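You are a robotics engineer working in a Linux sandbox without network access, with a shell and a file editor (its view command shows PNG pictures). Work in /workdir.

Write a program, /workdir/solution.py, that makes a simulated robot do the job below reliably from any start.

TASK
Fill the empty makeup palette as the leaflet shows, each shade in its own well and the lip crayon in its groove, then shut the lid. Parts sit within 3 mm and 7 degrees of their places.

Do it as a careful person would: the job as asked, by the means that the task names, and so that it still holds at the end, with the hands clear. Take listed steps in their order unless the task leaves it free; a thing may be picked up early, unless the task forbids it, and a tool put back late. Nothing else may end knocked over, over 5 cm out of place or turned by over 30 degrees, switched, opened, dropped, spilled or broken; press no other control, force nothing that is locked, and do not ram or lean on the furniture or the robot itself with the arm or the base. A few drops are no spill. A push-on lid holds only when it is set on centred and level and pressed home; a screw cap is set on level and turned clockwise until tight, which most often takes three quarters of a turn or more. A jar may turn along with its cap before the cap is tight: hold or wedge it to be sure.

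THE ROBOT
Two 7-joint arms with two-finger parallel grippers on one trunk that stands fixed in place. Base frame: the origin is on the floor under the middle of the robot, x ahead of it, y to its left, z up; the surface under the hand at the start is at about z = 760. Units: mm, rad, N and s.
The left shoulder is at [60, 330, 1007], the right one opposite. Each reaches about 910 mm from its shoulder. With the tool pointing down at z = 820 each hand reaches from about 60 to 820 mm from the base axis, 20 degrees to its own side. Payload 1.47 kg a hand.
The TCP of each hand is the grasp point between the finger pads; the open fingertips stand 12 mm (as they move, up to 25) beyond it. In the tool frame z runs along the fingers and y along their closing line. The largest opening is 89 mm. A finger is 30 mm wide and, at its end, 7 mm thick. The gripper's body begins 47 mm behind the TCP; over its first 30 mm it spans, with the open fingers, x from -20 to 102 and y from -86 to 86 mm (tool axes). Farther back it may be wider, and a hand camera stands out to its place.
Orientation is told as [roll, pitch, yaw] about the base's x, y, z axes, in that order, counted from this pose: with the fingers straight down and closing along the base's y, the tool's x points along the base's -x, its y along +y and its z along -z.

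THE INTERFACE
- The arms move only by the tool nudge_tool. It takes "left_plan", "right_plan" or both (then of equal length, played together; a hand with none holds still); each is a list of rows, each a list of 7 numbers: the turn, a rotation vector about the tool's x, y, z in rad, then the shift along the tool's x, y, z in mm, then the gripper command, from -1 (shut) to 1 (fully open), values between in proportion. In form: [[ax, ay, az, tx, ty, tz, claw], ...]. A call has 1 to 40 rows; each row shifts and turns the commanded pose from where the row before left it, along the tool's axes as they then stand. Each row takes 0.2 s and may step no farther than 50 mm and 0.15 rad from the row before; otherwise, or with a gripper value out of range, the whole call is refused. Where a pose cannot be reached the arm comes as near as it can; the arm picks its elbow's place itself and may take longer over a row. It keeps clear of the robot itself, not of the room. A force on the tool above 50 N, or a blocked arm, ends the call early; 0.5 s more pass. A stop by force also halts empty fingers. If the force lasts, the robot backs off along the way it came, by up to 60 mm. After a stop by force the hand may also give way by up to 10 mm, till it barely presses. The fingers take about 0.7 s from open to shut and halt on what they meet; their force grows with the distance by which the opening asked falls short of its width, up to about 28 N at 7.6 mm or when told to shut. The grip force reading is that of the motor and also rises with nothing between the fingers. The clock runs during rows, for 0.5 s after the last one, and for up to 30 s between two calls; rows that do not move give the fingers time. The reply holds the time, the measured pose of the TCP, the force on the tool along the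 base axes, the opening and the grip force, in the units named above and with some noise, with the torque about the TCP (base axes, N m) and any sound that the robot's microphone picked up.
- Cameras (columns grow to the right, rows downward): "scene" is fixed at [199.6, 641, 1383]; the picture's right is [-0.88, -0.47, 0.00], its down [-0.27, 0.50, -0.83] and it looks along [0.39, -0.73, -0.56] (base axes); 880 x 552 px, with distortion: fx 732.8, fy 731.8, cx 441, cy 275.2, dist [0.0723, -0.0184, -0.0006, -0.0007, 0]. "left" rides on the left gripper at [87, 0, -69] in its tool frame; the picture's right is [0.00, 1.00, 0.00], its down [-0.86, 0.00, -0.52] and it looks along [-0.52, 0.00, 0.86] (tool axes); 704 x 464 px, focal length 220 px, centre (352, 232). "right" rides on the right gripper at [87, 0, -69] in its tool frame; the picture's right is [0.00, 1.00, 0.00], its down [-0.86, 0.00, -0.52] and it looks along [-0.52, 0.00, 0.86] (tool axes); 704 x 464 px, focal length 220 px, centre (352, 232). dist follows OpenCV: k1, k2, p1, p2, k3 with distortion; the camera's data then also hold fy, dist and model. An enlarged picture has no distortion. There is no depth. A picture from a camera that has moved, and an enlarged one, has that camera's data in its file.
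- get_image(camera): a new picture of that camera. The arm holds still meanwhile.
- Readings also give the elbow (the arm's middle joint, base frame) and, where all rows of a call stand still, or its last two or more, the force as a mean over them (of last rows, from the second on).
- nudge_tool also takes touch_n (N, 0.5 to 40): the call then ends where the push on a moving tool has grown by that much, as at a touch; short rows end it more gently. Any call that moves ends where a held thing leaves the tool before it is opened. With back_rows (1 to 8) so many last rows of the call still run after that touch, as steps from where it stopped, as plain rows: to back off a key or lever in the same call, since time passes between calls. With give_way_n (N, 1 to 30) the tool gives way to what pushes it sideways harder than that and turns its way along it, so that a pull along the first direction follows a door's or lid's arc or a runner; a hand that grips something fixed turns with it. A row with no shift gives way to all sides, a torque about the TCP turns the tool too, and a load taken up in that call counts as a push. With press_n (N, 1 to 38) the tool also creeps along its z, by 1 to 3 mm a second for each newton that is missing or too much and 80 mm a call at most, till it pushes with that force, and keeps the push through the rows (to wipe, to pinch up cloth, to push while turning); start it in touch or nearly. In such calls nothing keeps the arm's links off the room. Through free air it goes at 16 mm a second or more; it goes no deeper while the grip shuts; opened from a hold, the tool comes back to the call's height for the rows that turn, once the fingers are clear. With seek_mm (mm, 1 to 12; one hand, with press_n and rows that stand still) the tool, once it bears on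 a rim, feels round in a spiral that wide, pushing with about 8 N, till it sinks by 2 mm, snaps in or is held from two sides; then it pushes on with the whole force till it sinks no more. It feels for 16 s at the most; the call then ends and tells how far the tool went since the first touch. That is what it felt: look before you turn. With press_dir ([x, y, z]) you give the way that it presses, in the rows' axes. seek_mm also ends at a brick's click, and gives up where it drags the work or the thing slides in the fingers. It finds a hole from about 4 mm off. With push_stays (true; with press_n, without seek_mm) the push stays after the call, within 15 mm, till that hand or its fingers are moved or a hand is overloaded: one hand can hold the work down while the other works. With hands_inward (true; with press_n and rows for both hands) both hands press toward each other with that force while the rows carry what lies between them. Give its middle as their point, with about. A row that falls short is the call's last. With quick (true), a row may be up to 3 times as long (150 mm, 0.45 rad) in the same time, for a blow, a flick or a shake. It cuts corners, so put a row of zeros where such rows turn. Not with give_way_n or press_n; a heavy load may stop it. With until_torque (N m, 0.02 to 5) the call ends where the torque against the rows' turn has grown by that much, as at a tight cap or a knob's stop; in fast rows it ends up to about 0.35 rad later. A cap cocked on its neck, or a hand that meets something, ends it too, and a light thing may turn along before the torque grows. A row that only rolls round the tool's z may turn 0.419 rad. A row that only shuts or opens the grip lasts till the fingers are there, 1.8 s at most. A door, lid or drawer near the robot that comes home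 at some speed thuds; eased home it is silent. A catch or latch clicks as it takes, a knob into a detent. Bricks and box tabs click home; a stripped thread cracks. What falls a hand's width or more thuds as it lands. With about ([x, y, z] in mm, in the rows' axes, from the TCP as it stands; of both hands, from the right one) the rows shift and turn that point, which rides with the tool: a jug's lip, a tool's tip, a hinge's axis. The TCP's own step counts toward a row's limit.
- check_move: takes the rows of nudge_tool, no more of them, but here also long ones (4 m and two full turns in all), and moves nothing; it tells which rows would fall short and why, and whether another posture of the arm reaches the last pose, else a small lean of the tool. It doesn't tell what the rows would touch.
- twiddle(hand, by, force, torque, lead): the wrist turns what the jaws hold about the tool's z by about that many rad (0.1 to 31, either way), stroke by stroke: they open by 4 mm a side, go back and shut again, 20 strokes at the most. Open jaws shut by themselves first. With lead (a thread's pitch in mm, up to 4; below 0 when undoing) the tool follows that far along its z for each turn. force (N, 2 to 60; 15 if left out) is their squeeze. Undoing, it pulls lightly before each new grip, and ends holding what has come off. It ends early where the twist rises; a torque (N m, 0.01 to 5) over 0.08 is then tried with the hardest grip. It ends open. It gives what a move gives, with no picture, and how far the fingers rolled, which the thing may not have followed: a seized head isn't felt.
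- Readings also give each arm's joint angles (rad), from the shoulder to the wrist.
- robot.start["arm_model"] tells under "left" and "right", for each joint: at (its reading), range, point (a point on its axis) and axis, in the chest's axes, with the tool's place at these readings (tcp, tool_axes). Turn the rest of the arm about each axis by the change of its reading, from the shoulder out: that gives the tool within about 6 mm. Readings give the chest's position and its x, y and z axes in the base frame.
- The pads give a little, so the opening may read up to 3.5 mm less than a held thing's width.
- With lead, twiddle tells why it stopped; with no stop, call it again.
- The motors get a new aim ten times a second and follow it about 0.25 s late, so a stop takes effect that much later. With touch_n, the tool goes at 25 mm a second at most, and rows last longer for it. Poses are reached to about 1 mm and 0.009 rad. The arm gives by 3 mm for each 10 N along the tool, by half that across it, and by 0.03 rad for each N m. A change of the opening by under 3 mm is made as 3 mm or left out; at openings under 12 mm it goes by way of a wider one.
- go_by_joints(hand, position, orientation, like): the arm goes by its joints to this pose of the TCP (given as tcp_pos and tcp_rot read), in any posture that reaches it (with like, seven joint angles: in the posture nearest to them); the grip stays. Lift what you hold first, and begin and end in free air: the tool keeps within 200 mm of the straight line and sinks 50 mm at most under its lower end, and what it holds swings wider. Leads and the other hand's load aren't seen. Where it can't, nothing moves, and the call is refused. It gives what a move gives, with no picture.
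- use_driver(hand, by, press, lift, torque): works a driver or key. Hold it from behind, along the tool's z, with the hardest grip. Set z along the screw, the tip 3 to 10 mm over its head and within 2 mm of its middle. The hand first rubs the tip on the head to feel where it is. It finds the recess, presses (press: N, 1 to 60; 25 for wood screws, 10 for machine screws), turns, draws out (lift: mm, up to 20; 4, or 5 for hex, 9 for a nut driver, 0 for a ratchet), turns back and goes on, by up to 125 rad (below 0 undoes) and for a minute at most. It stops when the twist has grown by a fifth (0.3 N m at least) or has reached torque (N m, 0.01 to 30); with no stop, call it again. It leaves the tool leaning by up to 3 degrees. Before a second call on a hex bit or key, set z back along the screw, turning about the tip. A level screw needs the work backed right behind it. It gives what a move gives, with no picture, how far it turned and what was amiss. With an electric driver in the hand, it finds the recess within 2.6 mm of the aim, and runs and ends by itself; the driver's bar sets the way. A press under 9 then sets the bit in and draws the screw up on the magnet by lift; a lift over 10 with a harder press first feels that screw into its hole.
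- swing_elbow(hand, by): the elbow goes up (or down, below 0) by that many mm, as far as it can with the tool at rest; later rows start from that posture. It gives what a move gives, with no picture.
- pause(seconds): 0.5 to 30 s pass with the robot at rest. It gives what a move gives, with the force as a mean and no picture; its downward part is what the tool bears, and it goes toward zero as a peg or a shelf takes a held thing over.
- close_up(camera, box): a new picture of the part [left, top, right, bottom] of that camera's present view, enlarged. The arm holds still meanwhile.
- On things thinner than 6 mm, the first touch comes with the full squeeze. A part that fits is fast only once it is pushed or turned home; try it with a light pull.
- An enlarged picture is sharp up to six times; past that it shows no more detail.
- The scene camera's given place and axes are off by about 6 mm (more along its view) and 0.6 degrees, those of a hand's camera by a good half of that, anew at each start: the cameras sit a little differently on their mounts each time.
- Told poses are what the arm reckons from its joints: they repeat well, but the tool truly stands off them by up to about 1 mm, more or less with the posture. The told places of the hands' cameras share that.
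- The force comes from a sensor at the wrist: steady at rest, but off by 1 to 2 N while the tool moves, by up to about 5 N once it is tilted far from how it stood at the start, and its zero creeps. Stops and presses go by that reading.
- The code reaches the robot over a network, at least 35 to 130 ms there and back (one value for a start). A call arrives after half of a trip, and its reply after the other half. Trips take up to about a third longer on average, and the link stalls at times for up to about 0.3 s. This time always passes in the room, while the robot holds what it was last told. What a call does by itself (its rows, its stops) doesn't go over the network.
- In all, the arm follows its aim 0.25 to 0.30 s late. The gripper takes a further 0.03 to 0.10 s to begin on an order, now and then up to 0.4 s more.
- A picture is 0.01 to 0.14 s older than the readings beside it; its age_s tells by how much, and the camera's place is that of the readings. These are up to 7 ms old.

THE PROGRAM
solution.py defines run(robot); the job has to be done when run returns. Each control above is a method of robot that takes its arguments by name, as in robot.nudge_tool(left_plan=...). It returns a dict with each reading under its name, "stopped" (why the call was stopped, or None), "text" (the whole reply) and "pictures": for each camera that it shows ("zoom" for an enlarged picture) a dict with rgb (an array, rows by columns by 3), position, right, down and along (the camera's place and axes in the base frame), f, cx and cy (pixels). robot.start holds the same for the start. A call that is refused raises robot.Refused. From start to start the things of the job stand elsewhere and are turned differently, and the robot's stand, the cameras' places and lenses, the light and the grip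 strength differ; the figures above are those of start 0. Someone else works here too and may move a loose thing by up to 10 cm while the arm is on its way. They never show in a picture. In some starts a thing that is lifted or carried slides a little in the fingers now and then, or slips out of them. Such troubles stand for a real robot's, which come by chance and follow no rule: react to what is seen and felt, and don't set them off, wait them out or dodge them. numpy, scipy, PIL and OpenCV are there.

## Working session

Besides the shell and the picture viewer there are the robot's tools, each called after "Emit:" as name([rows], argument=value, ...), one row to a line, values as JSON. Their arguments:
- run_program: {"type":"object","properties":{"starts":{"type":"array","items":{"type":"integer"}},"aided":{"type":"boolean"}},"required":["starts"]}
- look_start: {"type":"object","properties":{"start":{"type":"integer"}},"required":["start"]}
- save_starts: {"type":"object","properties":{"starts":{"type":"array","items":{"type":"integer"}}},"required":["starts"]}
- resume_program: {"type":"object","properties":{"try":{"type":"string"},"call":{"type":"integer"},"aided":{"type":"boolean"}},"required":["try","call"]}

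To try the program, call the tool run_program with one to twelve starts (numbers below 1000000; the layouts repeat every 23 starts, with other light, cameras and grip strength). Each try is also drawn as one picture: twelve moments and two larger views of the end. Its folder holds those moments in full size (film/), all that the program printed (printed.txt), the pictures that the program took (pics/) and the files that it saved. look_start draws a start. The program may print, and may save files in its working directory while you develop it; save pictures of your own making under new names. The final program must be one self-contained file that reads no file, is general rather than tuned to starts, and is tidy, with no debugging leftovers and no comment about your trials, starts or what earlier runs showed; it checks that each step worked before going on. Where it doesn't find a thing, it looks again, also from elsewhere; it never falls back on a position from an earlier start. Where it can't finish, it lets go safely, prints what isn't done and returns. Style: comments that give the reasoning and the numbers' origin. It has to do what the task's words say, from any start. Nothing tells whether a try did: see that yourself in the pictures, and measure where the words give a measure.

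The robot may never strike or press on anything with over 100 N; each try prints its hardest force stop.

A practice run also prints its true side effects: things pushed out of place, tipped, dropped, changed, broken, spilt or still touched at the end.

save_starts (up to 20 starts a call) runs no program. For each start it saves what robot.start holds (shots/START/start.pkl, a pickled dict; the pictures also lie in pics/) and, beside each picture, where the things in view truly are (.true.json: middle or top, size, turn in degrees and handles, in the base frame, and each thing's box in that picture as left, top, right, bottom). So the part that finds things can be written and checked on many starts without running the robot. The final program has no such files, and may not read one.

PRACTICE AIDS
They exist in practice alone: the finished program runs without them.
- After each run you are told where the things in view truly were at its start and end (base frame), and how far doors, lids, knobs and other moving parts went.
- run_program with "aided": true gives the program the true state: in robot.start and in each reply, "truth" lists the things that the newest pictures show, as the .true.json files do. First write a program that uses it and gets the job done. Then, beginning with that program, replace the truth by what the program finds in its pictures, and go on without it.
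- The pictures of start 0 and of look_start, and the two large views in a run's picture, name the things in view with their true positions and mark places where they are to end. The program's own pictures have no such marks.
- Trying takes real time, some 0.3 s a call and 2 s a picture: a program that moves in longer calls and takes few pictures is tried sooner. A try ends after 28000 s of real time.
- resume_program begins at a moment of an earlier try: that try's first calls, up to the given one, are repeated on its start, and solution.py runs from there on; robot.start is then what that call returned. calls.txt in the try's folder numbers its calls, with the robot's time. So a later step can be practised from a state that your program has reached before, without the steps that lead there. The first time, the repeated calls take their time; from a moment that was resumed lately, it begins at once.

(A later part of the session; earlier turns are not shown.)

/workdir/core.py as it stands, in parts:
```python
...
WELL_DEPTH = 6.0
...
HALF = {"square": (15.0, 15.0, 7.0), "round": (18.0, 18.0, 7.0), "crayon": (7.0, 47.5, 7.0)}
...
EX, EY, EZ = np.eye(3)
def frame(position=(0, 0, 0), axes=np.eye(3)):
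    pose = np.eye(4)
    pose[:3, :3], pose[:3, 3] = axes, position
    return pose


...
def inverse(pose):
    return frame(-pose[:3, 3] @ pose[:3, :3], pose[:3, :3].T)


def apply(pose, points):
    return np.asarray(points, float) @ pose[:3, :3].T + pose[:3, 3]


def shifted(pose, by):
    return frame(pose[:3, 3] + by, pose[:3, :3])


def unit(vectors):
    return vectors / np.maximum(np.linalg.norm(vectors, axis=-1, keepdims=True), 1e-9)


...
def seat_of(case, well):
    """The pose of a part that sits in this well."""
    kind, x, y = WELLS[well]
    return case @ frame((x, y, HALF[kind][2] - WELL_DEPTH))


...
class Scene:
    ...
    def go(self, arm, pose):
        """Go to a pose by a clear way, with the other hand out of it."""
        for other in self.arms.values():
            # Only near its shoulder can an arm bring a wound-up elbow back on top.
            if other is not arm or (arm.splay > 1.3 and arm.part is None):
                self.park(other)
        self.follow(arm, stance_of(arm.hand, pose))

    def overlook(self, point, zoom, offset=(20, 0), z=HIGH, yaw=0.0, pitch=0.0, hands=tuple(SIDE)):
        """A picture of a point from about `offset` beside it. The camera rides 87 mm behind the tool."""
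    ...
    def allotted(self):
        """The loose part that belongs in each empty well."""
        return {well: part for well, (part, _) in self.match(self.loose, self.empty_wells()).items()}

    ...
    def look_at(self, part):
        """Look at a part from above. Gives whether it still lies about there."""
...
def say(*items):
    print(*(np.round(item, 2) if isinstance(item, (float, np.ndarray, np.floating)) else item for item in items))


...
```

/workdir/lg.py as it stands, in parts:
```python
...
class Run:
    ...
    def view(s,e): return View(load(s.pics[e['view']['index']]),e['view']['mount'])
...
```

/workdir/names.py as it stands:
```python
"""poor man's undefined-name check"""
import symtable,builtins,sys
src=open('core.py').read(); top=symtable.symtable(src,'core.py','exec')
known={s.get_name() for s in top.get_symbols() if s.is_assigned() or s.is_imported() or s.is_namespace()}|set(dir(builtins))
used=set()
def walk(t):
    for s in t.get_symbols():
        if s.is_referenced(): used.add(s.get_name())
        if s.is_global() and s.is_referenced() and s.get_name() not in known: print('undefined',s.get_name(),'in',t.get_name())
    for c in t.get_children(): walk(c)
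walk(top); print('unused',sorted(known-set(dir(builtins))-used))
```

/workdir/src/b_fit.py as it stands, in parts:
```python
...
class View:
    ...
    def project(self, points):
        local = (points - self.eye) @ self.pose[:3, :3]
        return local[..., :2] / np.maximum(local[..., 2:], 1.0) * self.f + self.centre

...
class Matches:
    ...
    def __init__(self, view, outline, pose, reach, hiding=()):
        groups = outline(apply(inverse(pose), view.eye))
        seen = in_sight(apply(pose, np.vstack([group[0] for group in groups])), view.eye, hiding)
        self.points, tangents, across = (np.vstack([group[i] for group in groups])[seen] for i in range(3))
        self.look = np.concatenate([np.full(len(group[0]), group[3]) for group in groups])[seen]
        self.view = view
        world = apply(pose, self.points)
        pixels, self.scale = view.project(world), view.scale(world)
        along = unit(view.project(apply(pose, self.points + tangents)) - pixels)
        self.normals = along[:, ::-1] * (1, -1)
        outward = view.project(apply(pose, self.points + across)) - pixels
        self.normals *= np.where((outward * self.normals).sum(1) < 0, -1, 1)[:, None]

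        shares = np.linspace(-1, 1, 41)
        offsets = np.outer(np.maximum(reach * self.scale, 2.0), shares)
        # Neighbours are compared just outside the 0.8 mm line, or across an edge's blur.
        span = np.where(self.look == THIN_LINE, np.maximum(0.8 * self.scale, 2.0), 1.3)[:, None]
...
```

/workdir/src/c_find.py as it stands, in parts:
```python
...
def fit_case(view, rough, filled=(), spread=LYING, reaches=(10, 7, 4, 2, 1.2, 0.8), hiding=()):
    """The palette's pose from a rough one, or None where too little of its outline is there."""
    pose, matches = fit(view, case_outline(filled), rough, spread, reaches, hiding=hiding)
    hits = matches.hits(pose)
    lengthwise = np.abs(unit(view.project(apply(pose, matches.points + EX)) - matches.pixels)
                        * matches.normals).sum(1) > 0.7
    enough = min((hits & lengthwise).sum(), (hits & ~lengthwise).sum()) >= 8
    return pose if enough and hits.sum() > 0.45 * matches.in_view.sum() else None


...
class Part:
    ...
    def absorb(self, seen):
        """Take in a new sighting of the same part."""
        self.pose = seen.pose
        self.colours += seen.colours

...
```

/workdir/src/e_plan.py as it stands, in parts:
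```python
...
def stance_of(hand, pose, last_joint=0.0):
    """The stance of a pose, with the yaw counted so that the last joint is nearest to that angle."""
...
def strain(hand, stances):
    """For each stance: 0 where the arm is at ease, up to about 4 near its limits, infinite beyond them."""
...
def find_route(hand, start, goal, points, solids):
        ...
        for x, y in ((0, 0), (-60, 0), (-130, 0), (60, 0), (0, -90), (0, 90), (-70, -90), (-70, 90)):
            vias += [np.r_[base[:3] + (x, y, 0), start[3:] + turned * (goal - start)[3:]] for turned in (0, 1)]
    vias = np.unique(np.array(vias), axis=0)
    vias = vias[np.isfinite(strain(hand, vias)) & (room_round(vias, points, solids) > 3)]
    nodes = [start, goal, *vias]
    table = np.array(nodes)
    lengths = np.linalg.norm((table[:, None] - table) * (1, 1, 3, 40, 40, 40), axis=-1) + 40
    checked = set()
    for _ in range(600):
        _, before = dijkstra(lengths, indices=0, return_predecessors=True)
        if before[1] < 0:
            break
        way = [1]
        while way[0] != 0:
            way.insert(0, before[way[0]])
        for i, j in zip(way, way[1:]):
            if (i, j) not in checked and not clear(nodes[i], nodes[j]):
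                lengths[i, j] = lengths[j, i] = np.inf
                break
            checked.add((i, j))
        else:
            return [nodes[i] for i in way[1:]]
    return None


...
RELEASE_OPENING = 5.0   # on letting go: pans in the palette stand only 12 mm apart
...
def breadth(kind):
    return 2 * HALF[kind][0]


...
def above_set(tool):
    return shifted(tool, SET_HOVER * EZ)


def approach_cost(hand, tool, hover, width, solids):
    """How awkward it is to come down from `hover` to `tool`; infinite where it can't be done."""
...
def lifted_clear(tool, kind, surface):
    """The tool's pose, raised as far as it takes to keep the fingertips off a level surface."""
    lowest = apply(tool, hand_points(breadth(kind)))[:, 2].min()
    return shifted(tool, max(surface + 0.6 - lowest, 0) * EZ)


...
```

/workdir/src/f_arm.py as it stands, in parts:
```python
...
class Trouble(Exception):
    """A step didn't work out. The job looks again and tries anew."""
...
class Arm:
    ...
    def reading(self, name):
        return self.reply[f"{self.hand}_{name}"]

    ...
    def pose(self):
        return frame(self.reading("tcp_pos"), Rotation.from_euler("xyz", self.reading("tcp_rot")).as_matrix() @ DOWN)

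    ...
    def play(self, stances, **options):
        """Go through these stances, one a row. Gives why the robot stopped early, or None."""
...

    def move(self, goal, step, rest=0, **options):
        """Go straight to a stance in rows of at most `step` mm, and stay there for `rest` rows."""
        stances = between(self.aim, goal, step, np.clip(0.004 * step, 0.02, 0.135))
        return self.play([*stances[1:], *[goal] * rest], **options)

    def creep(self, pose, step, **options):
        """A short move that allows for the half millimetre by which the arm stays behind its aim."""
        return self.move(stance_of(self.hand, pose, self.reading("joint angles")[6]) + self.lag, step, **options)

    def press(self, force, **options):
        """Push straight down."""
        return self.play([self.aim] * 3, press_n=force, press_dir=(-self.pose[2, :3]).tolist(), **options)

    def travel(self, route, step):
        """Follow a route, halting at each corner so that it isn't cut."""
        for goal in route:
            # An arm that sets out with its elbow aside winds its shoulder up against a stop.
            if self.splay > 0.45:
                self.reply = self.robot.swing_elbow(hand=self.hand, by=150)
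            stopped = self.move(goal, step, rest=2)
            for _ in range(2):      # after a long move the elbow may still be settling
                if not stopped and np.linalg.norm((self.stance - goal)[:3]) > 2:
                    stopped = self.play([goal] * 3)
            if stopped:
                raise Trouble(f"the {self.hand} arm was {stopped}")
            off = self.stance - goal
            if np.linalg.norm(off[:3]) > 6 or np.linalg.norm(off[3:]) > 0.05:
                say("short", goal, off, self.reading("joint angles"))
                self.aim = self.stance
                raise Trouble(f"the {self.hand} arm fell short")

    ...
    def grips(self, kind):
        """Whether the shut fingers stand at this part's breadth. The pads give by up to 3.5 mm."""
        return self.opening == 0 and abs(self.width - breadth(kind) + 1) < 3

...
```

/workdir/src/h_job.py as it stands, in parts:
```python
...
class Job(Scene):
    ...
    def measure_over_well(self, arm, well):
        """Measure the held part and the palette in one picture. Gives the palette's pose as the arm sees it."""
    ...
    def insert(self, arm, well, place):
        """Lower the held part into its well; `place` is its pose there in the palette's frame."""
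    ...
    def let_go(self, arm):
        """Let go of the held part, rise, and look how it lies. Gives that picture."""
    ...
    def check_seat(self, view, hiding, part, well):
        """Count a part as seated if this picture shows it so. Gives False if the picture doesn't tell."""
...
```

```bash
cd /workdir && cat src/h_job.py
```

```text
# ---------------------------------------------------------------------------------------------
# The job
# ---------------------------------------------------------------------------------------------

IN_FINGERS = (1.0, 10, 5, 0.3, 0.02, 0.02)      # a held part can only slide and turn between the pads
EASY = 6.0      # a move that costs more is compared with going by way of a spot on the board


def sits(kind, seat, pose):
    """Whether a part lies on its well's floor. On the rim it would be 6 mm higher, or tipped by 4 degrees or more."""
    off = inverse(seat) @ pose
    tipped = abs(off[2, 1]) * 2.5 if kind == "crayon" else tilt_of(off)
    return np.linalg.norm(off[:2, 3]) < 2.5 and off[2, 3] < 2.5 and tipped < 0.09


class Job(Scene):
    def __init__(self, robot):
        super().__init__(robot)
        self.upset = False      # whether the last step went wrong
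        self.handled = None     # the part that the last step was about
        self.why = None         # what last went wrong

    def miss(self, part, near):
        """Forget where a part was, and search for it."""
        self.loose.remove(part)
        self.scan(near[:3, 3])

    def take(self, part, move):
        """Pick a part up. Gives False if it lies otherwise than planned for, and must be planned for anew."""
        arm, kind = self.arms[move.hand], part.kind
        self.handled, part.pose = part, move.source
        arm.opening = move.opening
        self.go(arm, above_take(move.source @ move.grip))
        view = arm.look(part.pose[:3, 3], 1.8 if kind == "crayon" else 3.5)
        seen = fit_part(view, kind, part.pose, hiding=[self.deck(), *arm.fingers()])
        if seen is not None and seen.may_be(part):
            part.absorb(seen)
        elif self.look_at(part):    # the lid may hide it from the hand that is about to take it
            say("  hidden")
            self.go(arm, above_take(move.source @ move.grip))
        else:
            say("  not there")
            self.miss(part, part.pose)
            return False
        change = inverse(move.source) @ part.pose
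        say("  take", move.hand, part.pose[:3, 3], "change", change[:3, 3], np.degrees(turn_vector(change[:3, :3])), seen and seen.quality)
        tool = part.pose @ move.grip
        hover = above_take(tool)
        if (np.linalg.norm(change[:3, 3]) > 8
                or np.isinf(approach_cost(arm.hand, tool, hover, arm.opening, self.solids(without=[part], margin=0.3)))):
            return False

        arm.creep(shifted(tool, 0.35 * (hover - tool)[:3, 3]), 10)
        arm.creep(tool, 3, touch_n=5)
        if arm.pose[2, 3] - tool[2, 3] > 3:
            raise Trouble("the fingers met something on the way down")
        arm.open_to(0)
        if not arm.grips(kind):
            say("  width", arm.width)
            arm.open_to(move.opening)
            raise Trouble("the grip missed")
        arm.part, arm.held, arm.taken_at = part, inverse(move.grip), arm.pose
        if arm.creep(hover, 12):
            raise Trouble("the part slipped out")
        return True

    def measure_over_well(self, arm, well):
        """Measure the held part and the palette in one picture. Gives the palette's pose as the arm sees it."""
        kind, pose = arm.part.kind, arm.pose @ arm.held
        view = arm.look((pose[:3, 3] + seat_of(self.case, well)[:3, 3]) / 2, 1.9 if kind == "crayon" else 2.4)
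        seen = fit_part(view, kind, pose, IN_FINGERS)
        if seen is None:
            raise Trouble("the part doesn't show in the fingers")
        d = inverse(pose) @ seen.pose
        say("  held", d[:3, 3], np.degrees(turn_vector(d[:3, :3])), seen.quality)
        arm.part.absorb(seen)
        arm.held = inverse(arm.pose) @ seen.pose
        if self.allotted().get(well) is not arm.part:
            raise Trouble("seen close up, the pan is of another shade")
        return self.track_case(view, arm.fingers() + [Solid.of_part(kind, seen.pose, 1.5)], self.seated)

    def insert(self, arm, well, place):
        """Lower the held part into its well; `place` is its pose there in the palette's frame."""
        kind = arm.part.kind
        # The crayon would hide its groove from the camera, so it waits a little to the front of it.
        aside = -16 * self.case[:3, 0] if kind == "crayon" else np.zeros(3)
        for _ in range(3):
            self.go(arm, shifted(above_set(self.case @ place @ inverse(arm.held)), aside))
            seat = self.measure_over_well(arm, well) @ place
            tool = seat @ inverse(arm.held)
            lowest = lifted_clear(tool, kind, seat[2, 3] + WELL_DEPTH - HALF[kind][2])
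            width = breadth(kind) + RELEASE_OPENING
            solids = self.solids(without=[arm.part], margin=0.3)
            if (lowest[2, 3] - tool[2, 3] > WELL_DEPTH - 1.5
                    or np.isinf(approach_cost(arm.hand, shifted(lowest, EZ), above_set(lowest), width, solids))):
                raise Trouble("the part has slid too far in the fingers")
            # Each halt on the way down tells more about how far the arm stays behind its aim.
            for height, step in ((10, 8), (5, 3), (1.5, 2)):
                if arm.creep(shifted(tool, (WELL_DEPTH + height) * EZ), step):
                    raise Trouble("the part slipped out")
            shift = np.zeros(3)
            for k in range(5):
                f0, m0 = np.array(arm.reading("force")), np.array(arm.reading("moment"))
                e0 = (arm.pose - tool)[:3, 3] - shift
                stopped = arm.creep(shifted(lowest, shift), 1.2, touch_n=3)
                say("   in", e0[:2], (arm.pose - lowest)[:3, 3], "drop", (lowest - tool)[2, 3], arm.reading("force"), bool(stopped))
                if arm.pose[2, 3] - lowest[2, 3] < 2 or not arm.grips(kind):
                    return
                arm.press(4)
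                f, m = arm.reading("force") - f0, arm.reading("moment") - m0
                centre = (arm.pose @ arm.held)[:3, 3] - arm.pose[:3, 3]
                m = 1000 * m - np.cross(centre - 7 * EZ, f)
                at = np.array([-m[1], m[0], 0]) / max(f[2], 1)
                view = arm.look((arm.pose @ arm.held)[:3, 3], 2.4)
                seen = fit_part(view, kind, arm.pose @ arm.held, IN_FINGERS)
                d = inverse(arm.pose @ arm.held) @ seen.pose if seen else np.eye(4)
                say("   rim", (arm.pose - lowest)[:3, 3], "f", f, "at", at[:2], "in part", (at @ (arm.pose @ arm.held)[:3, :3])[:2],
                    "slid", d[:3, 3], np.degrees(turn_vector(d[:3, :3])))
                if arm.pose[2, 3] - lowest[2, 3] < 2:
                    return
                shift = shift - 0.8 * unit(at)
                arm.creep(shifted(tool, shift + (WELL_DEPTH + 1.5) * EZ), 2)
            arm.creep(shifted(arm.pose, 12 * EZ), 6)
        raise Trouble("the part doesn't go into its well")

    def let_go(self, arm):
        """Let go of the held part, rise, and look how it lies. Gives that picture."""
        part = arm.part
        part.pose = arm.pose @ arm.held
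        arm.open_to(breadth(part.kind) + RELEASE_OPENING)
        arm.part = None
        arm.creep(shifted(arm.pose, SET_HOVER * EZ), 10)
        return arm.look(part.pose[:3, 3], 1.9 if part.kind == "crayon" else 2.4)

    def check_seat(self, view, hiding, part, well):
        """Count a part as seated if this picture shows it so. Gives False if the picture doesn't tell."""
        filled = {*self.seated, well}
        case = self.track_case(view, hiding, filled)
        seat = seat_of(case, well)
        seat = min(twins(part.kind, seat), key=lambda twin: np.abs(twin - part.pose).sum())
        seen = fit_part(view, part.kind, seat, hiding=[self.deck(), *hiding])
        if seen is None:
            raise Trouble("the part doesn't show in its well")
        part.absorb(seen)
        off = inverse(seat) @ seen.pose
        say("  seat", off[:3, 3], np.degrees(tilt_of(off)), seen.quality)
        if sits(part.kind, seat, seen.pose):
            self.seated[well] = part
            self.loose.remove(part)

    def set_down(self, arm, tool):
        """Lower the held part by touch, and let it go."""
        part = arm.part
        self.go(arm, above_set(tool))
        for force in (4, 7):    # the force reading may jump as the arm sets off
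            if arm.grips(part.kind) and arm.pose[2, 3] - tool[2, 3] > 3:
                arm.creep(shifted(tool, -EZ), 2.5, touch_n=force)
        say("  down", (arm.pose - tool)[:3, 3], arm.reading("force"))
        seen = fit_part(self.let_go(arm), part.kind, part.pose, hiding=[self.deck(), *arm.fingers()])
        if seen is None:
            raise Trouble("the part doesn't show where it was set down")
        part.absorb(seen)

    def by_way_of_a_spot(self, part, well):
        """(whole cost, first move) of setting a part on the board, from where a hand can bring it to its well."""
        seat = seat_of(self.case, well)
        view = self.overlook(self.case[:3, 3] - (80, 0, 14), 1.15, offset=(-20, 0), z=1000)
        points, room = bare_board(view, self.case)
        now = self.solids(without=[part])
        then = self.solids(without=[part, *filter(self.on_deck, self.loose)], lid=LID_OPEN)
        spots = []
        for row, column in np.argwhere(room[::5, ::5] > (13 if part.kind == "crayon" else 24)) * 5:
            for yaw in (0, np.pi / 4, np.pi / 2, -np.pi / 4) if part.kind == "crayon" else (0,):
                pose = level(*points[row, column, :2], BOARD + 7, yaw)
                line = apply(pose, np.outer(np.linspace(-1, 1, 7) * (HALF[part.kind][1] - HALF[part.kind][0]), EY))
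                cells = np.clip(((line - points[0, 0])[:, :2] / 2).round().astype(int), 0, np.subtract(room.shape, 1))
                if room[tuple(cells.T)].min() > 13:
                    way = gap(pose, part.pose) + gap(pose, seat)
                    spots.append((way / 100 + (pose[0, 3] - self.case[0, 3] + abs(pose[1, 3]) / 2) / 50
                                  - min(room[row, column], 35) / 5, pose))
        best, tried = (np.inf, NO_MOVE), []
        for _, pose in sorted(spots, key=lambda spot: spot[0]):
            if best[0] < 3 or len(tried) >= (10 if np.isfinite(best[0]) else 40):
                break
            if any(gap(pose, other) < 25 and abs(yaw_of(pose) - yaw_of(other)) < 0.1 for other in tried):
                continue
            tried.append(pose)
            second = best_move(part.kind, pose, seat, then)
            if second.cost < best[0]:
                first = best_move(part.kind, part.pose, pose, now)
                if first.cost + second.cost < best[0]:
                    best = (first.cost + second.cost, first)
        return best

    def set_aside(self, part, well, below=np.inf):
        """Move a part to a better spot on the board, if that can be done for less than a cost."""
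        cost, move = self.by_way_of_a_spot(part, well)
        say("  by spot", cost, move.hand, None if move.target is None else move.target[:3, 3])
        if cost < below and self.take(part, move):
            self.set_down(self.arms[move.hand], move.target @ move.grip)
        return cost < below

    def fill(self, well):
        """One step toward filling a well: bring its part there, or clear the way for that."""
        allotted = self.allotted()
        if well not in allotted:
            self.scan(near=self.case[:3, 3])
            if well not in self.allotted():
                raise Missing("its part isn't found")
            return
        part, seat = allotted[well], seat_of(self.case, well)
        self.handled = part
        say("well", well, part.pose[:3, 3], part.shade - self.shades[well], part.burnt, self.arms["left"].reply["time"], self.arms["right"].reply["time"])
        if np.linalg.norm(part.pose[:3, 3] - seat[:3, 3]) < 4:
            self.check_seat(self.overlook(seat[:3, 3], 2.8), [], part, well)
            if well in self.seated:
                return
        others = {w: other for w, other in allotted.items() if w != well}
        for w, other in others.items():
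            if self.on_deck(other) and self.set_aside(other, w):
                return
        if not can_take(part.kind, part.pose, self.solids(without=[part], lid=LID_OPEN)):
            if can_take(part.kind, part.pose, self.solids(without=[part], lid=LID_UPRIGHT)):
                self.swing_lid(LID_UPRIGHT)     # it lies under the open lid
                blocker = well
            else:
                blocker = min(others, key=lambda w: gap(others[w].pose, part.pose), default=well)
            if gap(allotted[blocker].pose, part.pose) > 90 or not self.set_aside(allotted[blocker], blocker):
                raise Trouble("its part can't be reached")
            return
        self.swing_lid(LID_OPEN)
        move = best_move(part.kind, part.pose, seat, self.solids(without=[part]))
        say("  direct", move.cost, move.hand, move.opening)
        if move.cost > EASY and self.set_aside(part, well, below=move.cost - 2):
            return
        if move is NO_MOVE:
            raise Trouble("its part can't be brought to its well")
        arm, place = self.arms[move.hand], inverse(self.case) @ move.target
        if self.take(part, move):
            self.insert(arm, well, place)
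            self.check_seat(self.let_go(arm), arm.fingers(), part, well)

    def inspect(self):
        """Look at every filled well once more: a later part or a slip may have upset it."""
        parts = dict(self.seated)
        for well, part in parts.items():
            self.loose.append(self.seated.pop(well))
            self.handled = part
            self.check_seat(self.overlook(seat_of(self.case, well)[:3, 3], 2.8), [], part, well)
        for well, (part, _) in self.match(list(parts.values()), list(parts)).items():
            if part is not parts[well] and well in self.seated:
                say("  wrong shade in", well)
                self.loose.append(self.seated.pop(well))

    def push_lid(self, to):
        """Push the lid with shut fingers along its arc."""
        closing = to < self.lid
        run_up = 0.12 if closing else -0.12     # 15 mm short of the lid
        angles = np.linspace(self.lid + run_up, to, int(abs(self.lid + run_up - to) / 0.04) + 2)
        hand, stances = easiest_path(lambda axes: [on_lid(lid_pose(self.case, a), axes, closing) for a in angles],
                                     self.solids(without=["lid"]))
        if hand is None:
            raise Trouble("the lid can't be reached")
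        say("lid", hand, stances[0], stances[-1])
        arm = self.arms[hand]
        arm.open_to(0)
        self.go(arm, poses_of(stances[0])[0])
        stopped = arm.play(stances[1:], touch_n=6)
        say("  swung", stopped, arm.reading("force"))
        self.lid = to
        arm.move(arm.aim + np.r_[(stances[-4] - stances[-1])[:3], 0, 0, 0], 10)

    def swing_lid(self, to):
        if abs(to - self.lid) > 0.1:
            self.push_lid(to)
            self.find_lid()
            if abs(to - self.lid) > 0.1:
                raise Trouble("the lid didn't follow the fingers")

    def shut_lid(self):
        """Ease the lid over, and press on its front edge until the catch takes."""
        for arm in self.arms.values():
            arm.clicked = False
        if self.lid > 0.5:
            self.push_lid(0.3)
        spot = apply(self.case, (-CASE_HALF[0] + 8, 0, LID_THICKNESS))

        def lowest_point(axes):
            points = hand_points(0) @ axes.T
            return points[points[:, 2] < points[:, 2].min() + 0.5].mean(0)

        hand, stances = easiest_path(lambda axes: [frame(spot + z * EZ - lowest_point(axes), axes) for z in (50, -3)],
                                     self.solids(without=["lid"]))
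        if hand is None:
            raise Trouble("the lid can't be reached")
        arm = self.arms[hand]
        arm.open_to(0)
        self.go(arm, poses_of(stances[0])[0])
        arm.move(stances[1], 4, touch_n=4)
        say("  touch", arm.pose[2, 3] - stances[1][2] - 3, arm.reading("force"), arm.clicked)
        for force in (6, 12, 20, 29, 38):
            if not any(arm.clicked for arm in self.arms.values()):
                arm.press(force)
                say("  press", force, arm.pose[2, 3] - stances[1][2] - 3, arm.reading("force"), arm.clicked)
        arm.move(stances[1] + (0, 0, 18, 0, 0, 0), 6)
        arm.move(stances[1], 1.5, touch_n=2)
        say("  touch", arm.pose[2, 3] - stances[1][2] - 3, arm.reading("force"), arm.clicked)
        arm.move(stances[0], 15)
        self.lid = 0

    def empty_hands(self):
        """Put back what a hand still holds, and bring the hands up."""
        for arm in self.arms.values():
            if arm.part is not None and arm.grips(arm.part.kind):
                self.set_down(arm, arm.taken_at)
            elif arm.part is not None:
                arm.part.pose, arm.part = arm.pose @ arm.held, None
            if arm.pose[2, 3] < DECK + 30:
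                arm.creep(shifted(arm.pose, SET_HOVER * EZ), 10)

    def recover(self):
        """After a step went wrong, look again at all that it may have changed."""
        self.empty_hands()
        if self.case is not None:
            self.find_case()
        if self.shades is not None and self.lid > 0.5:
            self.find_lid()
        part = self.handled
        if part in self.loose:
            part.pose = level(*part.pose[:2, 3], min(part.pose[2, 3], DECK + 7), yaw_of(part.pose))
            if not self.look_at(part):
                self.miss(part, part.pose)
        self.upset = False

    def persist(self, step, done=lambda: True, tries=4):
        """Repeat a step until it is done. Gives whether it is."""
        for _ in range(tries):
            try:
                if self.upset:
                    self.recover()
                step()
                if done():
                    return True
            except (Trouble, self.robot.Refused) as trouble:
                say("TROUBLE", trouble)
                self.upset, self.why = True, trouble
                if isinstance(trouble, Missing):
                    break
        return False

    def run(self):
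        """Do the job. Gives what is left undone, or None."""
        for step in (self.find_case, self.calibrate_cameras, self.read_leaflet, self.find_lid, self.scan):
            if not self.persist(step):
                return "the palette isn't filled and its lid isn't shut"
        say("case", self.case[:3, 3], np.degrees(yaw_of(self.case)), [a.mount[:3, 3] for a in self.arms.values()])
        for _ in range(2):
            for well in self.empty_wells():
                self.persist(lambda: well in self.seated or self.fill(well), lambda: well in self.seated, tries=8)
            if self.persist(self.inspect) and not self.empty_wells():
                return None if self.persist(self.shut_lid) else "the lid isn't shut"
        return f"wells {self.empty_wells()} aren't filled, and the lid is left open"

    def withdraw(self):
        self.empty_hands()
        for arm in self.arms.values():
            self.park(arm)


def run(robot):
    job = Job(robot)
    undone = job.run()
    if undone:
        print(f"Not done: {undone} (the last trouble: {job.why}).")
    job.upset = False
    if not job.persist(job.withdraw):
        print("Not done: the hands aren't withdrawn.")
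```

```bash
cd /workdir && cat t_route.py lg.py build.sh && cat src/d_leaflet.py && ls runs | tail -8
```

```text
from lg import *
import types,time
sc=Scene.__new__(Scene); sc.case=level(715,-75.3,780,np.radians(-178.4)); sc.lid=LID_OPEN
sc.leaflet=frame((855,-72,DRAWING_Z),turn((LEAFLET_LEAN-np.pi/2)*EY))
sc.seated={w:None for w in range(9)}
o=Part('round',level(567.7,-162.4,772.5),(1,1,1),3); c=Part('crayon',level(565.8,48.2,773,np.radians(44)),(1,1,1),3)
for part,well in ((o,9),(c,10)):
    sc.loose=[part]
    for hand in SIDE:
        keep=dict(core.SIDE)
        best=NO_MOVE
        for lean in LEANS:
            g=grip_on(part.kind,lean); S=sc.solids(without=[part])
            for t in ways_to_take(hand,part.kind,part.pose,g,breadth(part.kind)+12,S):
                for p in ways_to_set(hand,part.kind,seat_of(sc.case,well),g,S):
                    cost=t[0]+p[0]+.25*abs(t[1]-p[1])
                    if cost<best.cost: best=Move(cost,hand,g,0,t[2],p[2]); parts=(t[0],p[0])
        if best is NO_MOVE: print(well,hand,'none'); continue
        a=stance_of(hand,above_take(best.source@best.grip)); b=stance_of(hand,shifted(above_set(best.target@best.grip),-16*sc.case[:3,0]*(well==10)))
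        pts=np.vstack([hand_points(breadth(part.kind)),apply(inverse(best.grip),part_points(part.kind))]); S=sc.solids(without=[part],margin=4)
        t=time.time(); R=find_route(hand,a,b,pts,S)
        print(well,hand,np.array(parts),a,b,'room',room_round([a,b],pts,S),'strain',strain(hand,[a,b]),round(time.time()-t,1)); print('   ',R and np.array(R))
"""access to the logs of a run"""
from dev import *
import core
from core import *
np.set_printoptions(suppress=True,precision=2,linewidth=200)
class Run:
    def __init__(s,prefix):
        s.dir=sorted(glob.glob('runs/'+prefix+'*'))[-1]; s.log=pickle.load(open(s.dir+'/dump.pkl','rb'))
        s.pics=sorted(glob.glob(s.dir+'/pics/*_zoom.png'),key=lambda f:int(f.split('/')[-1].split('_')[0]))
    def view(s,e): return View(load(s.pics[e['view']['index']]),e['view']['mount'])
def solids(plain): return [Solid(p,-h,h,m,c) for p,h,m,c in plain]
def refit(r,e):
    v=r.view(e)
    if e['what']=='part': return core._fit_part(v,e['kind'],e['rough'],e['spread'],solids(e['hiding']))
    if e['what']=='case': return core._fit_case(v,e['rough'],e['filled'],e['spread'],e['reaches'],solids(e['hiding']))
def crop(im,v,pt,k,h=300,w=300):
    c=((v.project(np.asarray(pt,float))+.5)*k).astype(int); im=im[::-1,::-1]
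    im=np.pad(im,((h,h),(w,w),(0,0))); return im[c[1]:c[1]+2*h,c[0]:c[0]+2*w][::-1,::-1]
#!/bin/sh
cat src/[a-z]_*.py > core.py
cp core.py solution.py


# ---------------------------------------------------------------------------------------------
# Reading the leaflet
# ---------------------------------------------------------------------------------------------

def drawing_outline(_eye):
    edge, out = ring("square", np.multiply(CASE_HALF, DRAWING_SCALE), 72, 0.9)
    return [(edge, np.cross(EZ, out), out, RISE)]


def search_drawing(view, case):
    """The rough pose of the drawing "from above": an upright dark deck with coloured wells, on light paper."""
    step = 1.0

    def draw(angle):
        x, y = np.divide(turned_grid(56, step, angle), DRAWING_SCALE)
        wells = np.any([inside_well(well, x, y, -1) for well in range(len(WELLS))], axis=0)
        paper = (np.abs(x) > CASE_HALF[0]) | (np.abs(y) > CASE_HALF[1])
        return (paper + 0.6 * wells).astype(np.float32), (np.abs(x) < CASE_HALF[0] + 22) & (np.abs(y) < CASE_HALF[1] + 6)

    found = []
    for behind in range(100, 220, 20):
        plane = frame((case[0, 3] + behind, case[1, 3], DRAWING_Z), turn((LEAFLET_LEAN - np.pi / 2) * EY))
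        flat, points = view.flattened(plane, (90, 260), step)
        bright = flat.max(-1)
        bright = np.where(np.isnan(bright), np.nanmedian(bright), bright)
        score, row, column, angle = best_match(bright, draw, np.radians((-4, 0, 4)))
        found.append((score, behind, frame(points[row, column], plane[:3, :3] @ turn(angle * EZ))))
    return max(found)[2]


def read_drawing(view, rough):
    """The leaflet's pose and the colour of each pan's well, or None where the drawing isn't seen whole."""
    pose, matches = fit(view, drawing_outline, rough, (20, 20, 30, 0.1, 0.03, 0.1), (4, 3, 2, 1, 0.6))
    if matches.share(pose, RISE) < 0.7:
        return None
    patch = np.stack(np.meshgrid(*[np.linspace(-8, 8, 7)] * 2, [0]), -1)[:, :, 0]

    def seen(x, y):
        return sample(view.rgb, view.project(apply(pose, (patch + (x, y, 0)) * DRAWING_SCALE))).reshape(-1, 3)

    wells = np.array([seen(x, y) for _, x, y in WELLS[:10]])
    # A well is of one colour unless the lid's frame crosses it.
    if not np.log(wells + 25).std(1).max() < 0.1:
        return None
    # The bare paper above and below the drawing tells the colour of the light.
    paper = np.nanmedian(np.vstack([seen(x, y) for x in (-95, 95) for y in (-80, -40, 40, 80)]), axis=0)
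    return pose, np.median(wells, axis=1) / paper


def shade(colour):
    """A colour as a point in the plane. Hue counts most: sunlight changes brightness and bleaches."""
    red, green, blue = np.asarray(colour, float) / max(colour)
    point = np.array([red - (green + blue) / 2, (green - blue) * np.sqrt(0.75)])
    return point / (np.linalg.norm(point) + 0.15)
019_start5
020_start0
020_start1
020_start2
020_start3
020_start4
020_start5
021_start4
```

```bash
cd /workdir && grep -v "^   case\|^  held\|^  take" runs/021_start4/printed.txt | cut -c1-200 | head -120
```

```text
  lid seen 120.0 0.78
  round done {0: 0.21, 1: 0.02, 2: 0.1, 3: 0.08, 4: 0.12, 5: 0.04, 6: 0.12, 7: 0.08, 8: 0.14, 9: 0.01, 10: 0.0} 11
case [714.22 -75.54 780.  ] -178.49 [array([2.55, 1.79, 6.03]), array([-1.67, -0.98, -3.65])]
well 0 [ 535.51 -305.18  772.77] [ 0.21 -0.03] False 76.9 65.2
  direct 1.24 right 42.0
   in [0.49 0.24] [ 0.29 -0.06  4.19] drop 0.0 [-0.8, 0.2, -0.1] True
   rim [ 0.29 -0.06  4.19] f [-2.9 -0.7  4.9] at [16.23 -7.48] in part [ -8.   -15.98] slid [ 0.34 -0.48  1.51] [ 2.72 -0.13 -0.24]
   in [-0.28 -0.09] [-0.61  0.54 -1.21] drop 0.0 [-0.7, 0.4, 1.5] False
  seat [ 0.72  0.42 -0.39] 1.04 2.75
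well 1 [544.63 154.53 772.79] [0.03 0.02] True 79.8 106.1
  direct 1.39 right 42.0
   in [-0.07 -0.24] [-0.17 -0.14  3.15] drop 1.15 [-0.4, 0.2, -0.2] True
   rim [-0.07 -0.04  3.25] f [-3.3 -1.3  4.1] at [28.18 24.11] in part [ 23.27 -28.88] slid [ 0.14 -0.24  0.52] [ 0.64 -0.1  -0.16]
   in [-0.06  0.28] [-0.67  0.16 -0.75] drop 1.15 [0.0, 0.7, 2.5] False
  seat [ 0.23  0.42 -0.27] 0.7 2.8
well 2 [ 509.14 -247.93  770.18] [ 0.1 -0. ] False 79.8 145.2
  direct 2.31 right 42.0
   in [ 0.07 -0.04] [0.07 0.06 4.57] drop 0.0 [0.1, 0.4, 0.1] True
   rim [0.17 0.06 4.57] f [-2.7 -1.5  4.6] at [ 7.29 23.15] in part [22.94 -7.94] slid [-0.   -0.51  0.11] [-0.4  -0.19  0.05]
   in [-0.29 -0.08] [-0.33 -0.34 -0.43] drop 0.0 [-0.1, 1.0, 0.3] True
  seat [-0.57  0.57  0.31] 0.85 2.52
well 3 [708.74 102.02 773.01] [0.06 0.05] False 79.8 189.3
  direct 2.46 left 42.0
   in [ 0.34 -0.49] [-0.56 -0.49  4.31] drop 0.0 [-1.0, -0.1, -0.4] True
   rim [-0.06  0.01 -0.09] f [-2.2  1.1  3.3] at [-24.34 -13.73] in part [-13.17  24.65] slid [-0.38 -0.04  0.16] [ 0.49 -0.11 -0.06]
  seat [ 0.19 -0.4   0.37] 0.41 2.91
well 4 [ 693.86 -280.37  772.74] [ 0.1  -0.06] False 218.2 194.2
  direct 1.25 right 42.0
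   in [ 0.35 -0.22] [-0.35 -0.32  0.12] drop 0.0 [-0.5, 0.4, 0.6] False
  seat [-0.16 -1.03  0.98] 0.48 3.0
well 5 [588.48  35.55 771.09] [-0.   -0.04] False 228.1 248.6
lid right [540.37 -79.22 887.99  -0.     0.    -0.  ] [632.44 -76.56 927.84   0.     0.    -0.  ]
  swung None [0.4, 0.6, 0.2]
  lid seen 85.5 0.78
  by spot 3.68 left [555.34 115.84 773.  ]
  down [ 0.72  0.16 -0.45] [0.0, -0.6, 1.7]
well 5 [555.34 116.56 772.9 ] [ 0.01 -0.04] False 309.7 290.3
lid right [687.97 -74.95 926.4    0.     0.05  -0.11] [600.75 -77.48 912.64   0.     0.05  -0.11]
  swung None [0.3, 0.3, 0.1]
  lid seen 120.5 0.79
  direct 2.15 right 42.0
   in [ 0.32 -0.06] [ 0.42 -0.26  4.22] drop 0.0 [0.4, 0.0, 0.8] True
   rim [ 0.02 -0.56  0.42] f [-0.2 -0.8 -0.4] at [26.73 -5.48] in part [-26.55   6.31] slid [0.12 0.09 0.25] [ 1.24  0.09 -0.13]
  seat [ 0.25 -0.7   0.53] 0.93 3.0
well 6 [645.51 102.05 771.83] [-0.01  0.12] False 315.6 373.3
  direct 2.7 right 42.0
   in [0.13 0.47] [0.23 0.47 4.94] drop 0.0 [0.4, 0.6, 0.2] True
   rim [0.23 0.47 4.94] f [-2.9 -1.6  5.3] at [-13.52  17.78] in part [18.15 13.03] slid [-0.26 -0.67  0.74] [ 0.17 -0.23 -0.03]
   in [-0.35  1.01] [0.03 0.27 4.64] drop 0.0 [0.1, 0.7, 0.4] True
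   rim [0.23 0.17 4.64] f [-2.  -0.7  2.5] at [ 1.43 21.41] in part [21.36 -2.07] slid [-0.31 -0.44  0.72] [ 0.16 -0.13 -0.04]
   in [0.3  0.31] [ 0.93 -2.63  5.34] drop 0.0 [0.2, 0.3, 1.3] True
   rim [ 0.83 -1.63  5.04] f [ 0.4 -1.7  2.2] at [-0.66 -0.41] in part [-0.39  0.67] slid [-0.32 -0.75  0.97] [ 0.1  -0.14 -0.09]
   in [-0.38 -0.72] [ 0.83 -1.53  5.04] drop 0.0 [0.3, 0.7, 0.7] True
   rim [ 0.93 -1.43  5.04] f [-3.  -0.8  4. ] at [ -4.86 -15.83] in part [-15.69   5.28] slid [-0.32 -0.69  1.06] [ 0.06 -0.17 -0.05]
   in [-0.21 -0.98] [ 1.03 -0.73  5.44] drop 0.0 [0.0, 0.5, 0.6] True
   rim [ 1.23 -0.73  5.44] f [-3.1 -0.8  3.1] at [30.06 -4.18] in part [ -5.   -29.93] slid [-0.25 -0.32  0.56] [ 0.11 -0.18 -0.03]
   in [0.19 0.15] [-0.01  0.25  4.1 ] drop 0.0 [0.1, 0.3, 0.7] True
   rim [-0.01  0.25  4.1 ] f [-1.7 -0.7  3. ] at [10.83 18.09] in part [ 17.8  -11.29] slid [-0.24 -0.19  0.87] [-0.29 -0.03  0.02]
   in [-0.7  -0.16] [-0.21 -0.55 -0.6 ] drop 0.0 [-0.7, 0.3, 2.1] False
  seat [-0.21 -0.09 -0.27] 0.73 3.0
well 7 [ 614.11 -348.88  770.07] [0.03 0.07] False 315.6 424.4
  direct 3.01 right 42.0
   in [ 0.14 -0.04] [-0.16  0.06  3.82] drop 0.0 [-0.5, -0.2, 0.1] True
   rim [-0.26  0.16 -0.78] f [-0.9 -0.5  1.2] at [37.42 31.28] in part [ 30.15 -38.34] slid [-0.26 -0.13  0.3 ] [-0.29  0.12 -0.11]
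  seat [ 0.2   0.01 -0.16] 0.32 2.98
well 8 [694.63 176.34 773.34] [0.12 0.08] False 315.6 447.0
  direct 1.48 left 48.0
  not there
well 8 [688.25  92.63 773.08] [0.12 0.12] False 478.2 452.4
  direct 1.47 left 48.0
   in [-0.54 -0.55] [-0.24  0.05  0.26] drop 0.0 [-0.1, -0.3, 0.6] False
  seat [-0.    0.13  0.12] 0.23 2.74
well 9 [ 567.67 -162.45  772.16] [0.01 0.  ] False 503.8 452.4
  direct 6.11 right 48.0
  by spot 8.05 right [555.35 113.9  773.  ]
TROUBLE there is no clear way for the right hand
  down [0.7 0.2 0.1] [0.5, 0.6, 1.7]
  lid seen 120.25 0.8
well 9 [ 568.34 -162.29  772.15] [0.01 0.  ] False 511.0 563.9
  direct 6.23 left 48.0
  by spot 8.1 left [555.64 114.97 773.  ]
TROUBLE there is no clear way for the left hand
  down [-1.5  0.1  0. ] [-0.5, -0.2, 1.8]
  lid seen 120.75 0.8
well 9 [ 567.07 -162.63  772.3 ] [0.01 0.  ] False 612.1 619.0
  direct 5.77 right 48.0
TROUBLE there is no clear way for the right hand
  down [ 1.4 -0.7  0.1] [1.0, 0.0, 2.0]
  lid seen 120.25 0.79
well 9 [ 568.17 -162.61  772.39] [0.01 0.01] False 612.1 652.5
  direct 6.0 left 48.0
  by spot 7.88 left [555.77 115.15 773.  ]
TROUBLE there is no clear way for the left hand
  down [-1.1 -0.5  0.2] [0.2, -0.5, -0.3]
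  lid seen 120.25 0.8
well 9 [ 566.94 -163.87  772.38] [0.01 0.01] False 698.2 705.1
  direct 5.82 left 48.0
TROUBLE there is no clear way for the left hand
  down [ 0.2 -0.2  0.3] [0.3, -0.8, 0.0]
  lid seen 120.5 0.78
well 9 [ 566.85 -163.69  772.44] [0.01 0.01] False 733.2 740.1
  direct 5.83 left 48.0
TROUBLE there is no clear way for the left hand
  down [ 0.3 -0.2  0. ] [0.1, -0.5, 0.2]
  lid seen 120.25 0.8
well 9 [ 566.59 -163.8   772.28] [0.01 0.01] False 768.1 777.4
  direct 5.79 right 48.0
TROUBLE there is no clear way for the right hand
  down [ 0.9 -0.1 -0.2] [-0.2, 0.4, 3.0]
  lid seen 120.25 0.74
well 9 [ 567.49 -163.24  772.42] [0.01 0.01] False 768.1 813.5
  direct 6.04 right 48.0
  by spot 7.92 right [675.64  84.86 773.  ]
TROUBLE there is no clear way for the right hand
  down [0.8 0.3 0.2] [0.4, 0.1, 2.4]
  lid seen 120.25 0.79
well 10 [547.34 -70.32 773.69] [0. 0.] False 768.1 863.1
lid right [540.58 -79.45 888.     0.     0.    -0.  ] [632.65 -77.11 927.84   0.     0.    -0.  ]
  swung None [0.8, -0.1, 0.7]
  lid seen 85.25 0.82
```

```bash
cd /workdir && ./build.sh && python3 t_route.py
```

```text
9 left [2.64 3.1 ] [ 555.36 -162.4   835.16    3.14   -0.     -0.36] [724.08   9.99 831.66   3.17   0.01  -0.36] room [5.8 8. ] strain [0. 0.] 2.6
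    None
9 right [2.64 3.1 ] [ 555.36 -162.4   835.16   -3.14   -0.     -0.36] [724.08   9.99 831.66  -3.11   0.01  -0.36] room [5.8 8. ] strain [0. 0.] 2.4
    None
10 left none
10 right [2.47 6.58] [563.9   64.1  832.99  -3.92  -0.37  -0.14] [775.57 -98.41 829.24  -1.53   0.36  -0.07] room [7.81 8.  ] strain [ 0. inf] 2.3
    None
```

```bash
cd /workdir && sed 's/for _ in range(600):/for _ in range(6000):/' -i src/e_plan.py && ./build.sh && python3 t_route.py
```

```text
9 left [2.64 3.1 ] [ 555.36 -162.4   835.16    3.14   -0.     -0.36] [724.08   9.99 831.66   3.17   0.01  -0.36] room [5.8 8. ] strain [0. 0.] 3.4
    [[ 523.65 -162.4   919.39    3.14   -0.     -0.36]
 [ 579.72  -76.21  965.      3.14   -0.     -0.36]
 [ 724.08    9.99  831.66    3.17    0.01   -0.36]]
9 right [2.64 3.1 ] [ 555.36 -162.4   835.16   -3.14   -0.     -0.36] [724.08   9.99 831.66  -3.11   0.01  -0.36] room [5.8 8. ] strain [0. 0.] 3.4
    [[ 523.65 -162.4   919.39   -3.14   -0.     -0.36]
 [ 579.72  -76.21  965.     -3.14   -0.     -0.36]
 [ 724.08    9.99  831.66   -3.11    0.01   -0.36]]
10 left none
10 right [2.47 6.58] [563.9   64.1  832.99  -3.92  -0.37  -0.14] [775.57 -98.41 829.24  -1.53   0.36  -0.07] room [7.81 8.  ] strain [ 0. inf] 2.6
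    None
```

```bash
cd /workdir && python3 - <<'EOF'
import re
def sub(path, old, new):
    s=open(path).read(); assert s.count(old)==1,(path,old[:50],s.count(old)); open(path,'w').write(s.replace(old,new))
sub('src/e_plan.py','''    for _ in range(6000):
        _, before = dijkstra(lengths, indices=0, return_predecessors=True)
        if before[1] < 0:
            break
''','''    while True:
        _, before = dijkstra(lengths, indices=0, return_predecessors=True)
        if before[1] < 0:
            return None
''')
sub('src/e_plan.py','''            return [nodes[i] for i in way[1:]]
    return None
''','''            return [nodes[i] for i in way[1:]]
''')
sub('src/b_fit.py','''        self.points, tangents, across = (np.vstack''','''        self.points, self.tangents, across = (np.vstack''')
sub('src/b_fit.py','self.points + tangents','self.points + self.tangents')
sub('src/c_find.py','''    lengthwise = np.abs(unit(view.project(apply(pose, matches.points + EX)) - matches.pixels)
                        * matches.normals).sum(1) > 0.7
''','''    lengthwise = np.abs(matches.tangents @ EY) > 0.7
''')
sub('src/f_arm.py','''    def press(self, force, **options):
        """Push straight down."""
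        return self.play([self.aim] * 3, press_n=force, press_dir=(-self.pose[2, :3]).tolist(), **options)
''','''    def press(self, force, stir=0.0):
        """Push straight down; with `stir`, while going out to a circle of that radius, round it and back."""
        radii = stir * np.r_[0, 0.5, np.ones(16), 0.5, 0, 0] if stir else np.zeros(3)
        stances = np.tile(self.aim, (len(radii), 1))
        stances[:, :2] += [r * np.array([np.cos(i * np.pi / 8), np.sin(i * np.pi / 8)]) for i, r in enumerate(radii)]
        return self.play(stances, press_n=force, press_dir=(-self.pose[2, :3]).tolist())
''')
s=open('src/h_job.py').read()
a=s.index('    def insert('); b=s.index('    def let_go(')
s=s[:a]+'''    def insert(self, arm, well, place):
        """Lower the held part into its well; `place` is its pose there in the palette's frame."""
        kind = arm.part.kind
        for _ in range(3):
            hover = above_set(self.case @ place @ inverse(arm.held))
            if kind == "crayon":    # it would hide its groove from the camera, so it waits a little beside it
                hover = min((shifted(hover, aside * self.case[:3, 0]) for aside in (-16, 16)),
                            key=lambda pose: strain(arm.hand, stance_of(arm.hand, pose))[0])
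            self.go(arm, hover)
            arm.rest()
            seat = self.measure_over_well(arm, well) @ place
            tool = seat @ inverse(arm.held)
            lowest = lifted_clear(tool, kind, seat[2, 3] + WELL_DEPTH - HALF[kind][2])
            width = breadth(kind) + RELEASE_OPENING
            solids = self.solids(without=[arm.part], margin=0.3)
            if (lowest[2, 3] - tool[2, 3] > WELL_DEPTH - 1.5
                    or np.isinf(approach_cost(arm.hand, shifted(lowest, EZ), above_set(lowest), width, solids))):
                raise Trouble("the part has slid too far in the fingers")
            # Each halt on the way down tells more about how far the arm stays behind its aim.
            for height, step in ((10, 8), (5, 3), (1.5, 2)):
                if arm.creep(shifted(tool, (WELL_DEPTH + height) * EZ), step):
                    raise Trouble("the part slipped out")
            e0 = (arm.pose - tool)[:3, 3]
            stopped = arm.creep(lowest, 1.2, touch_n=3)
            say("   in", e0[:2], (arm.pose - tool)[:3, 3], "drop", (lowest - tool)[2, 3], arm.reading("force"), bool(stopped))

            def on_rim():
                return arm.grips(kind) and arm.pose[2, 3] > max(tool[2, 3] + 2, lowest[2, 3] + 0.8)

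            # The play is no larger than the arm's own error. A part on the rim is stirred till it sinks.
            for radius in (1.2, 2.2):
                if on_rim():
                    arm.press(3, stir=radius)
                    say("   stir", (arm.pose - tool)[:3, 3], arm.reading("force"))
            if not on_rim():
                return
            arm.creep(shifted(arm.pose, 12 * EZ), 6)
        raise Trouble("the part doesn't go into its well")

'''+s[b:]
open('src/h_job.py','w').write(s)
sub('src/f_arm.py','''    def move(self, goal, step, rest=0, **options):''','''    def rest(self):
        return self.play([self.aim] * 3)

    def move(self, goal, step, rest=0, **options):''')
sub('src/f_arm.py','stopped = self.play([goal] * 3)','stopped = self.rest()')
sub('src/h_job.py','''        """Count a part as seated if this picture shows it so. Gives False if the picture doesn't tell."""''','''        """Count a part as seated if this picture shows it so."""''')
sub('src/h_job.py','''        if seen is None:
            raise Trouble("the part doesn't show where it was set down")
        part.absorb(seen)
''','''        if seen is not None:
            part.absorb(seen)
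        elif not self.look_at(part):
            raise Trouble("the part doesn't show where it was set down")
''')
sub('src/h_job.py','''        if np.linalg.norm(part.pose[:3, 3] - seat[:3, 3]) < 4:
            self.check_seat(self.overlook(seat[:3, 3], 2.8), [], part, well)
            if well in self.seated:
                return
''','''        for w, other in allotted.items():
            if np.linalg.norm((other.pose - seat_of(self.case, w))[:3, 3]) < 4:
                self.check_from_above(other, w)
                if w in self.seated:
                    return
        self.handled = part
''')
sub('src/h_job.py','''        part, seat = allotted[well], seat_of(self.case, well)
        self.handled = part
''','''        part, seat = allotted[well], seat_of(self.case, well)
''')
sub('src/h_job.py','''            self.handled = part
            self.check_seat(self.overlook(seat_of(self.case, well)[:3, 3], 2.8), [], part, well)
''','''            self.check_from_above(part, well)
''')
sub('src/h_job.py','''    def set_down(self, arm, tool):''','''    def check_from_above(self, part, well):
        self.handled = part
        self.check_seat(self.overlook(seat_of(self.case, well)[:3, 3], 2.8), [], part, well)

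    def set_down(self, arm, tool):''')
EOF
./build.sh && python3 names.py
```

```text
unused []
```

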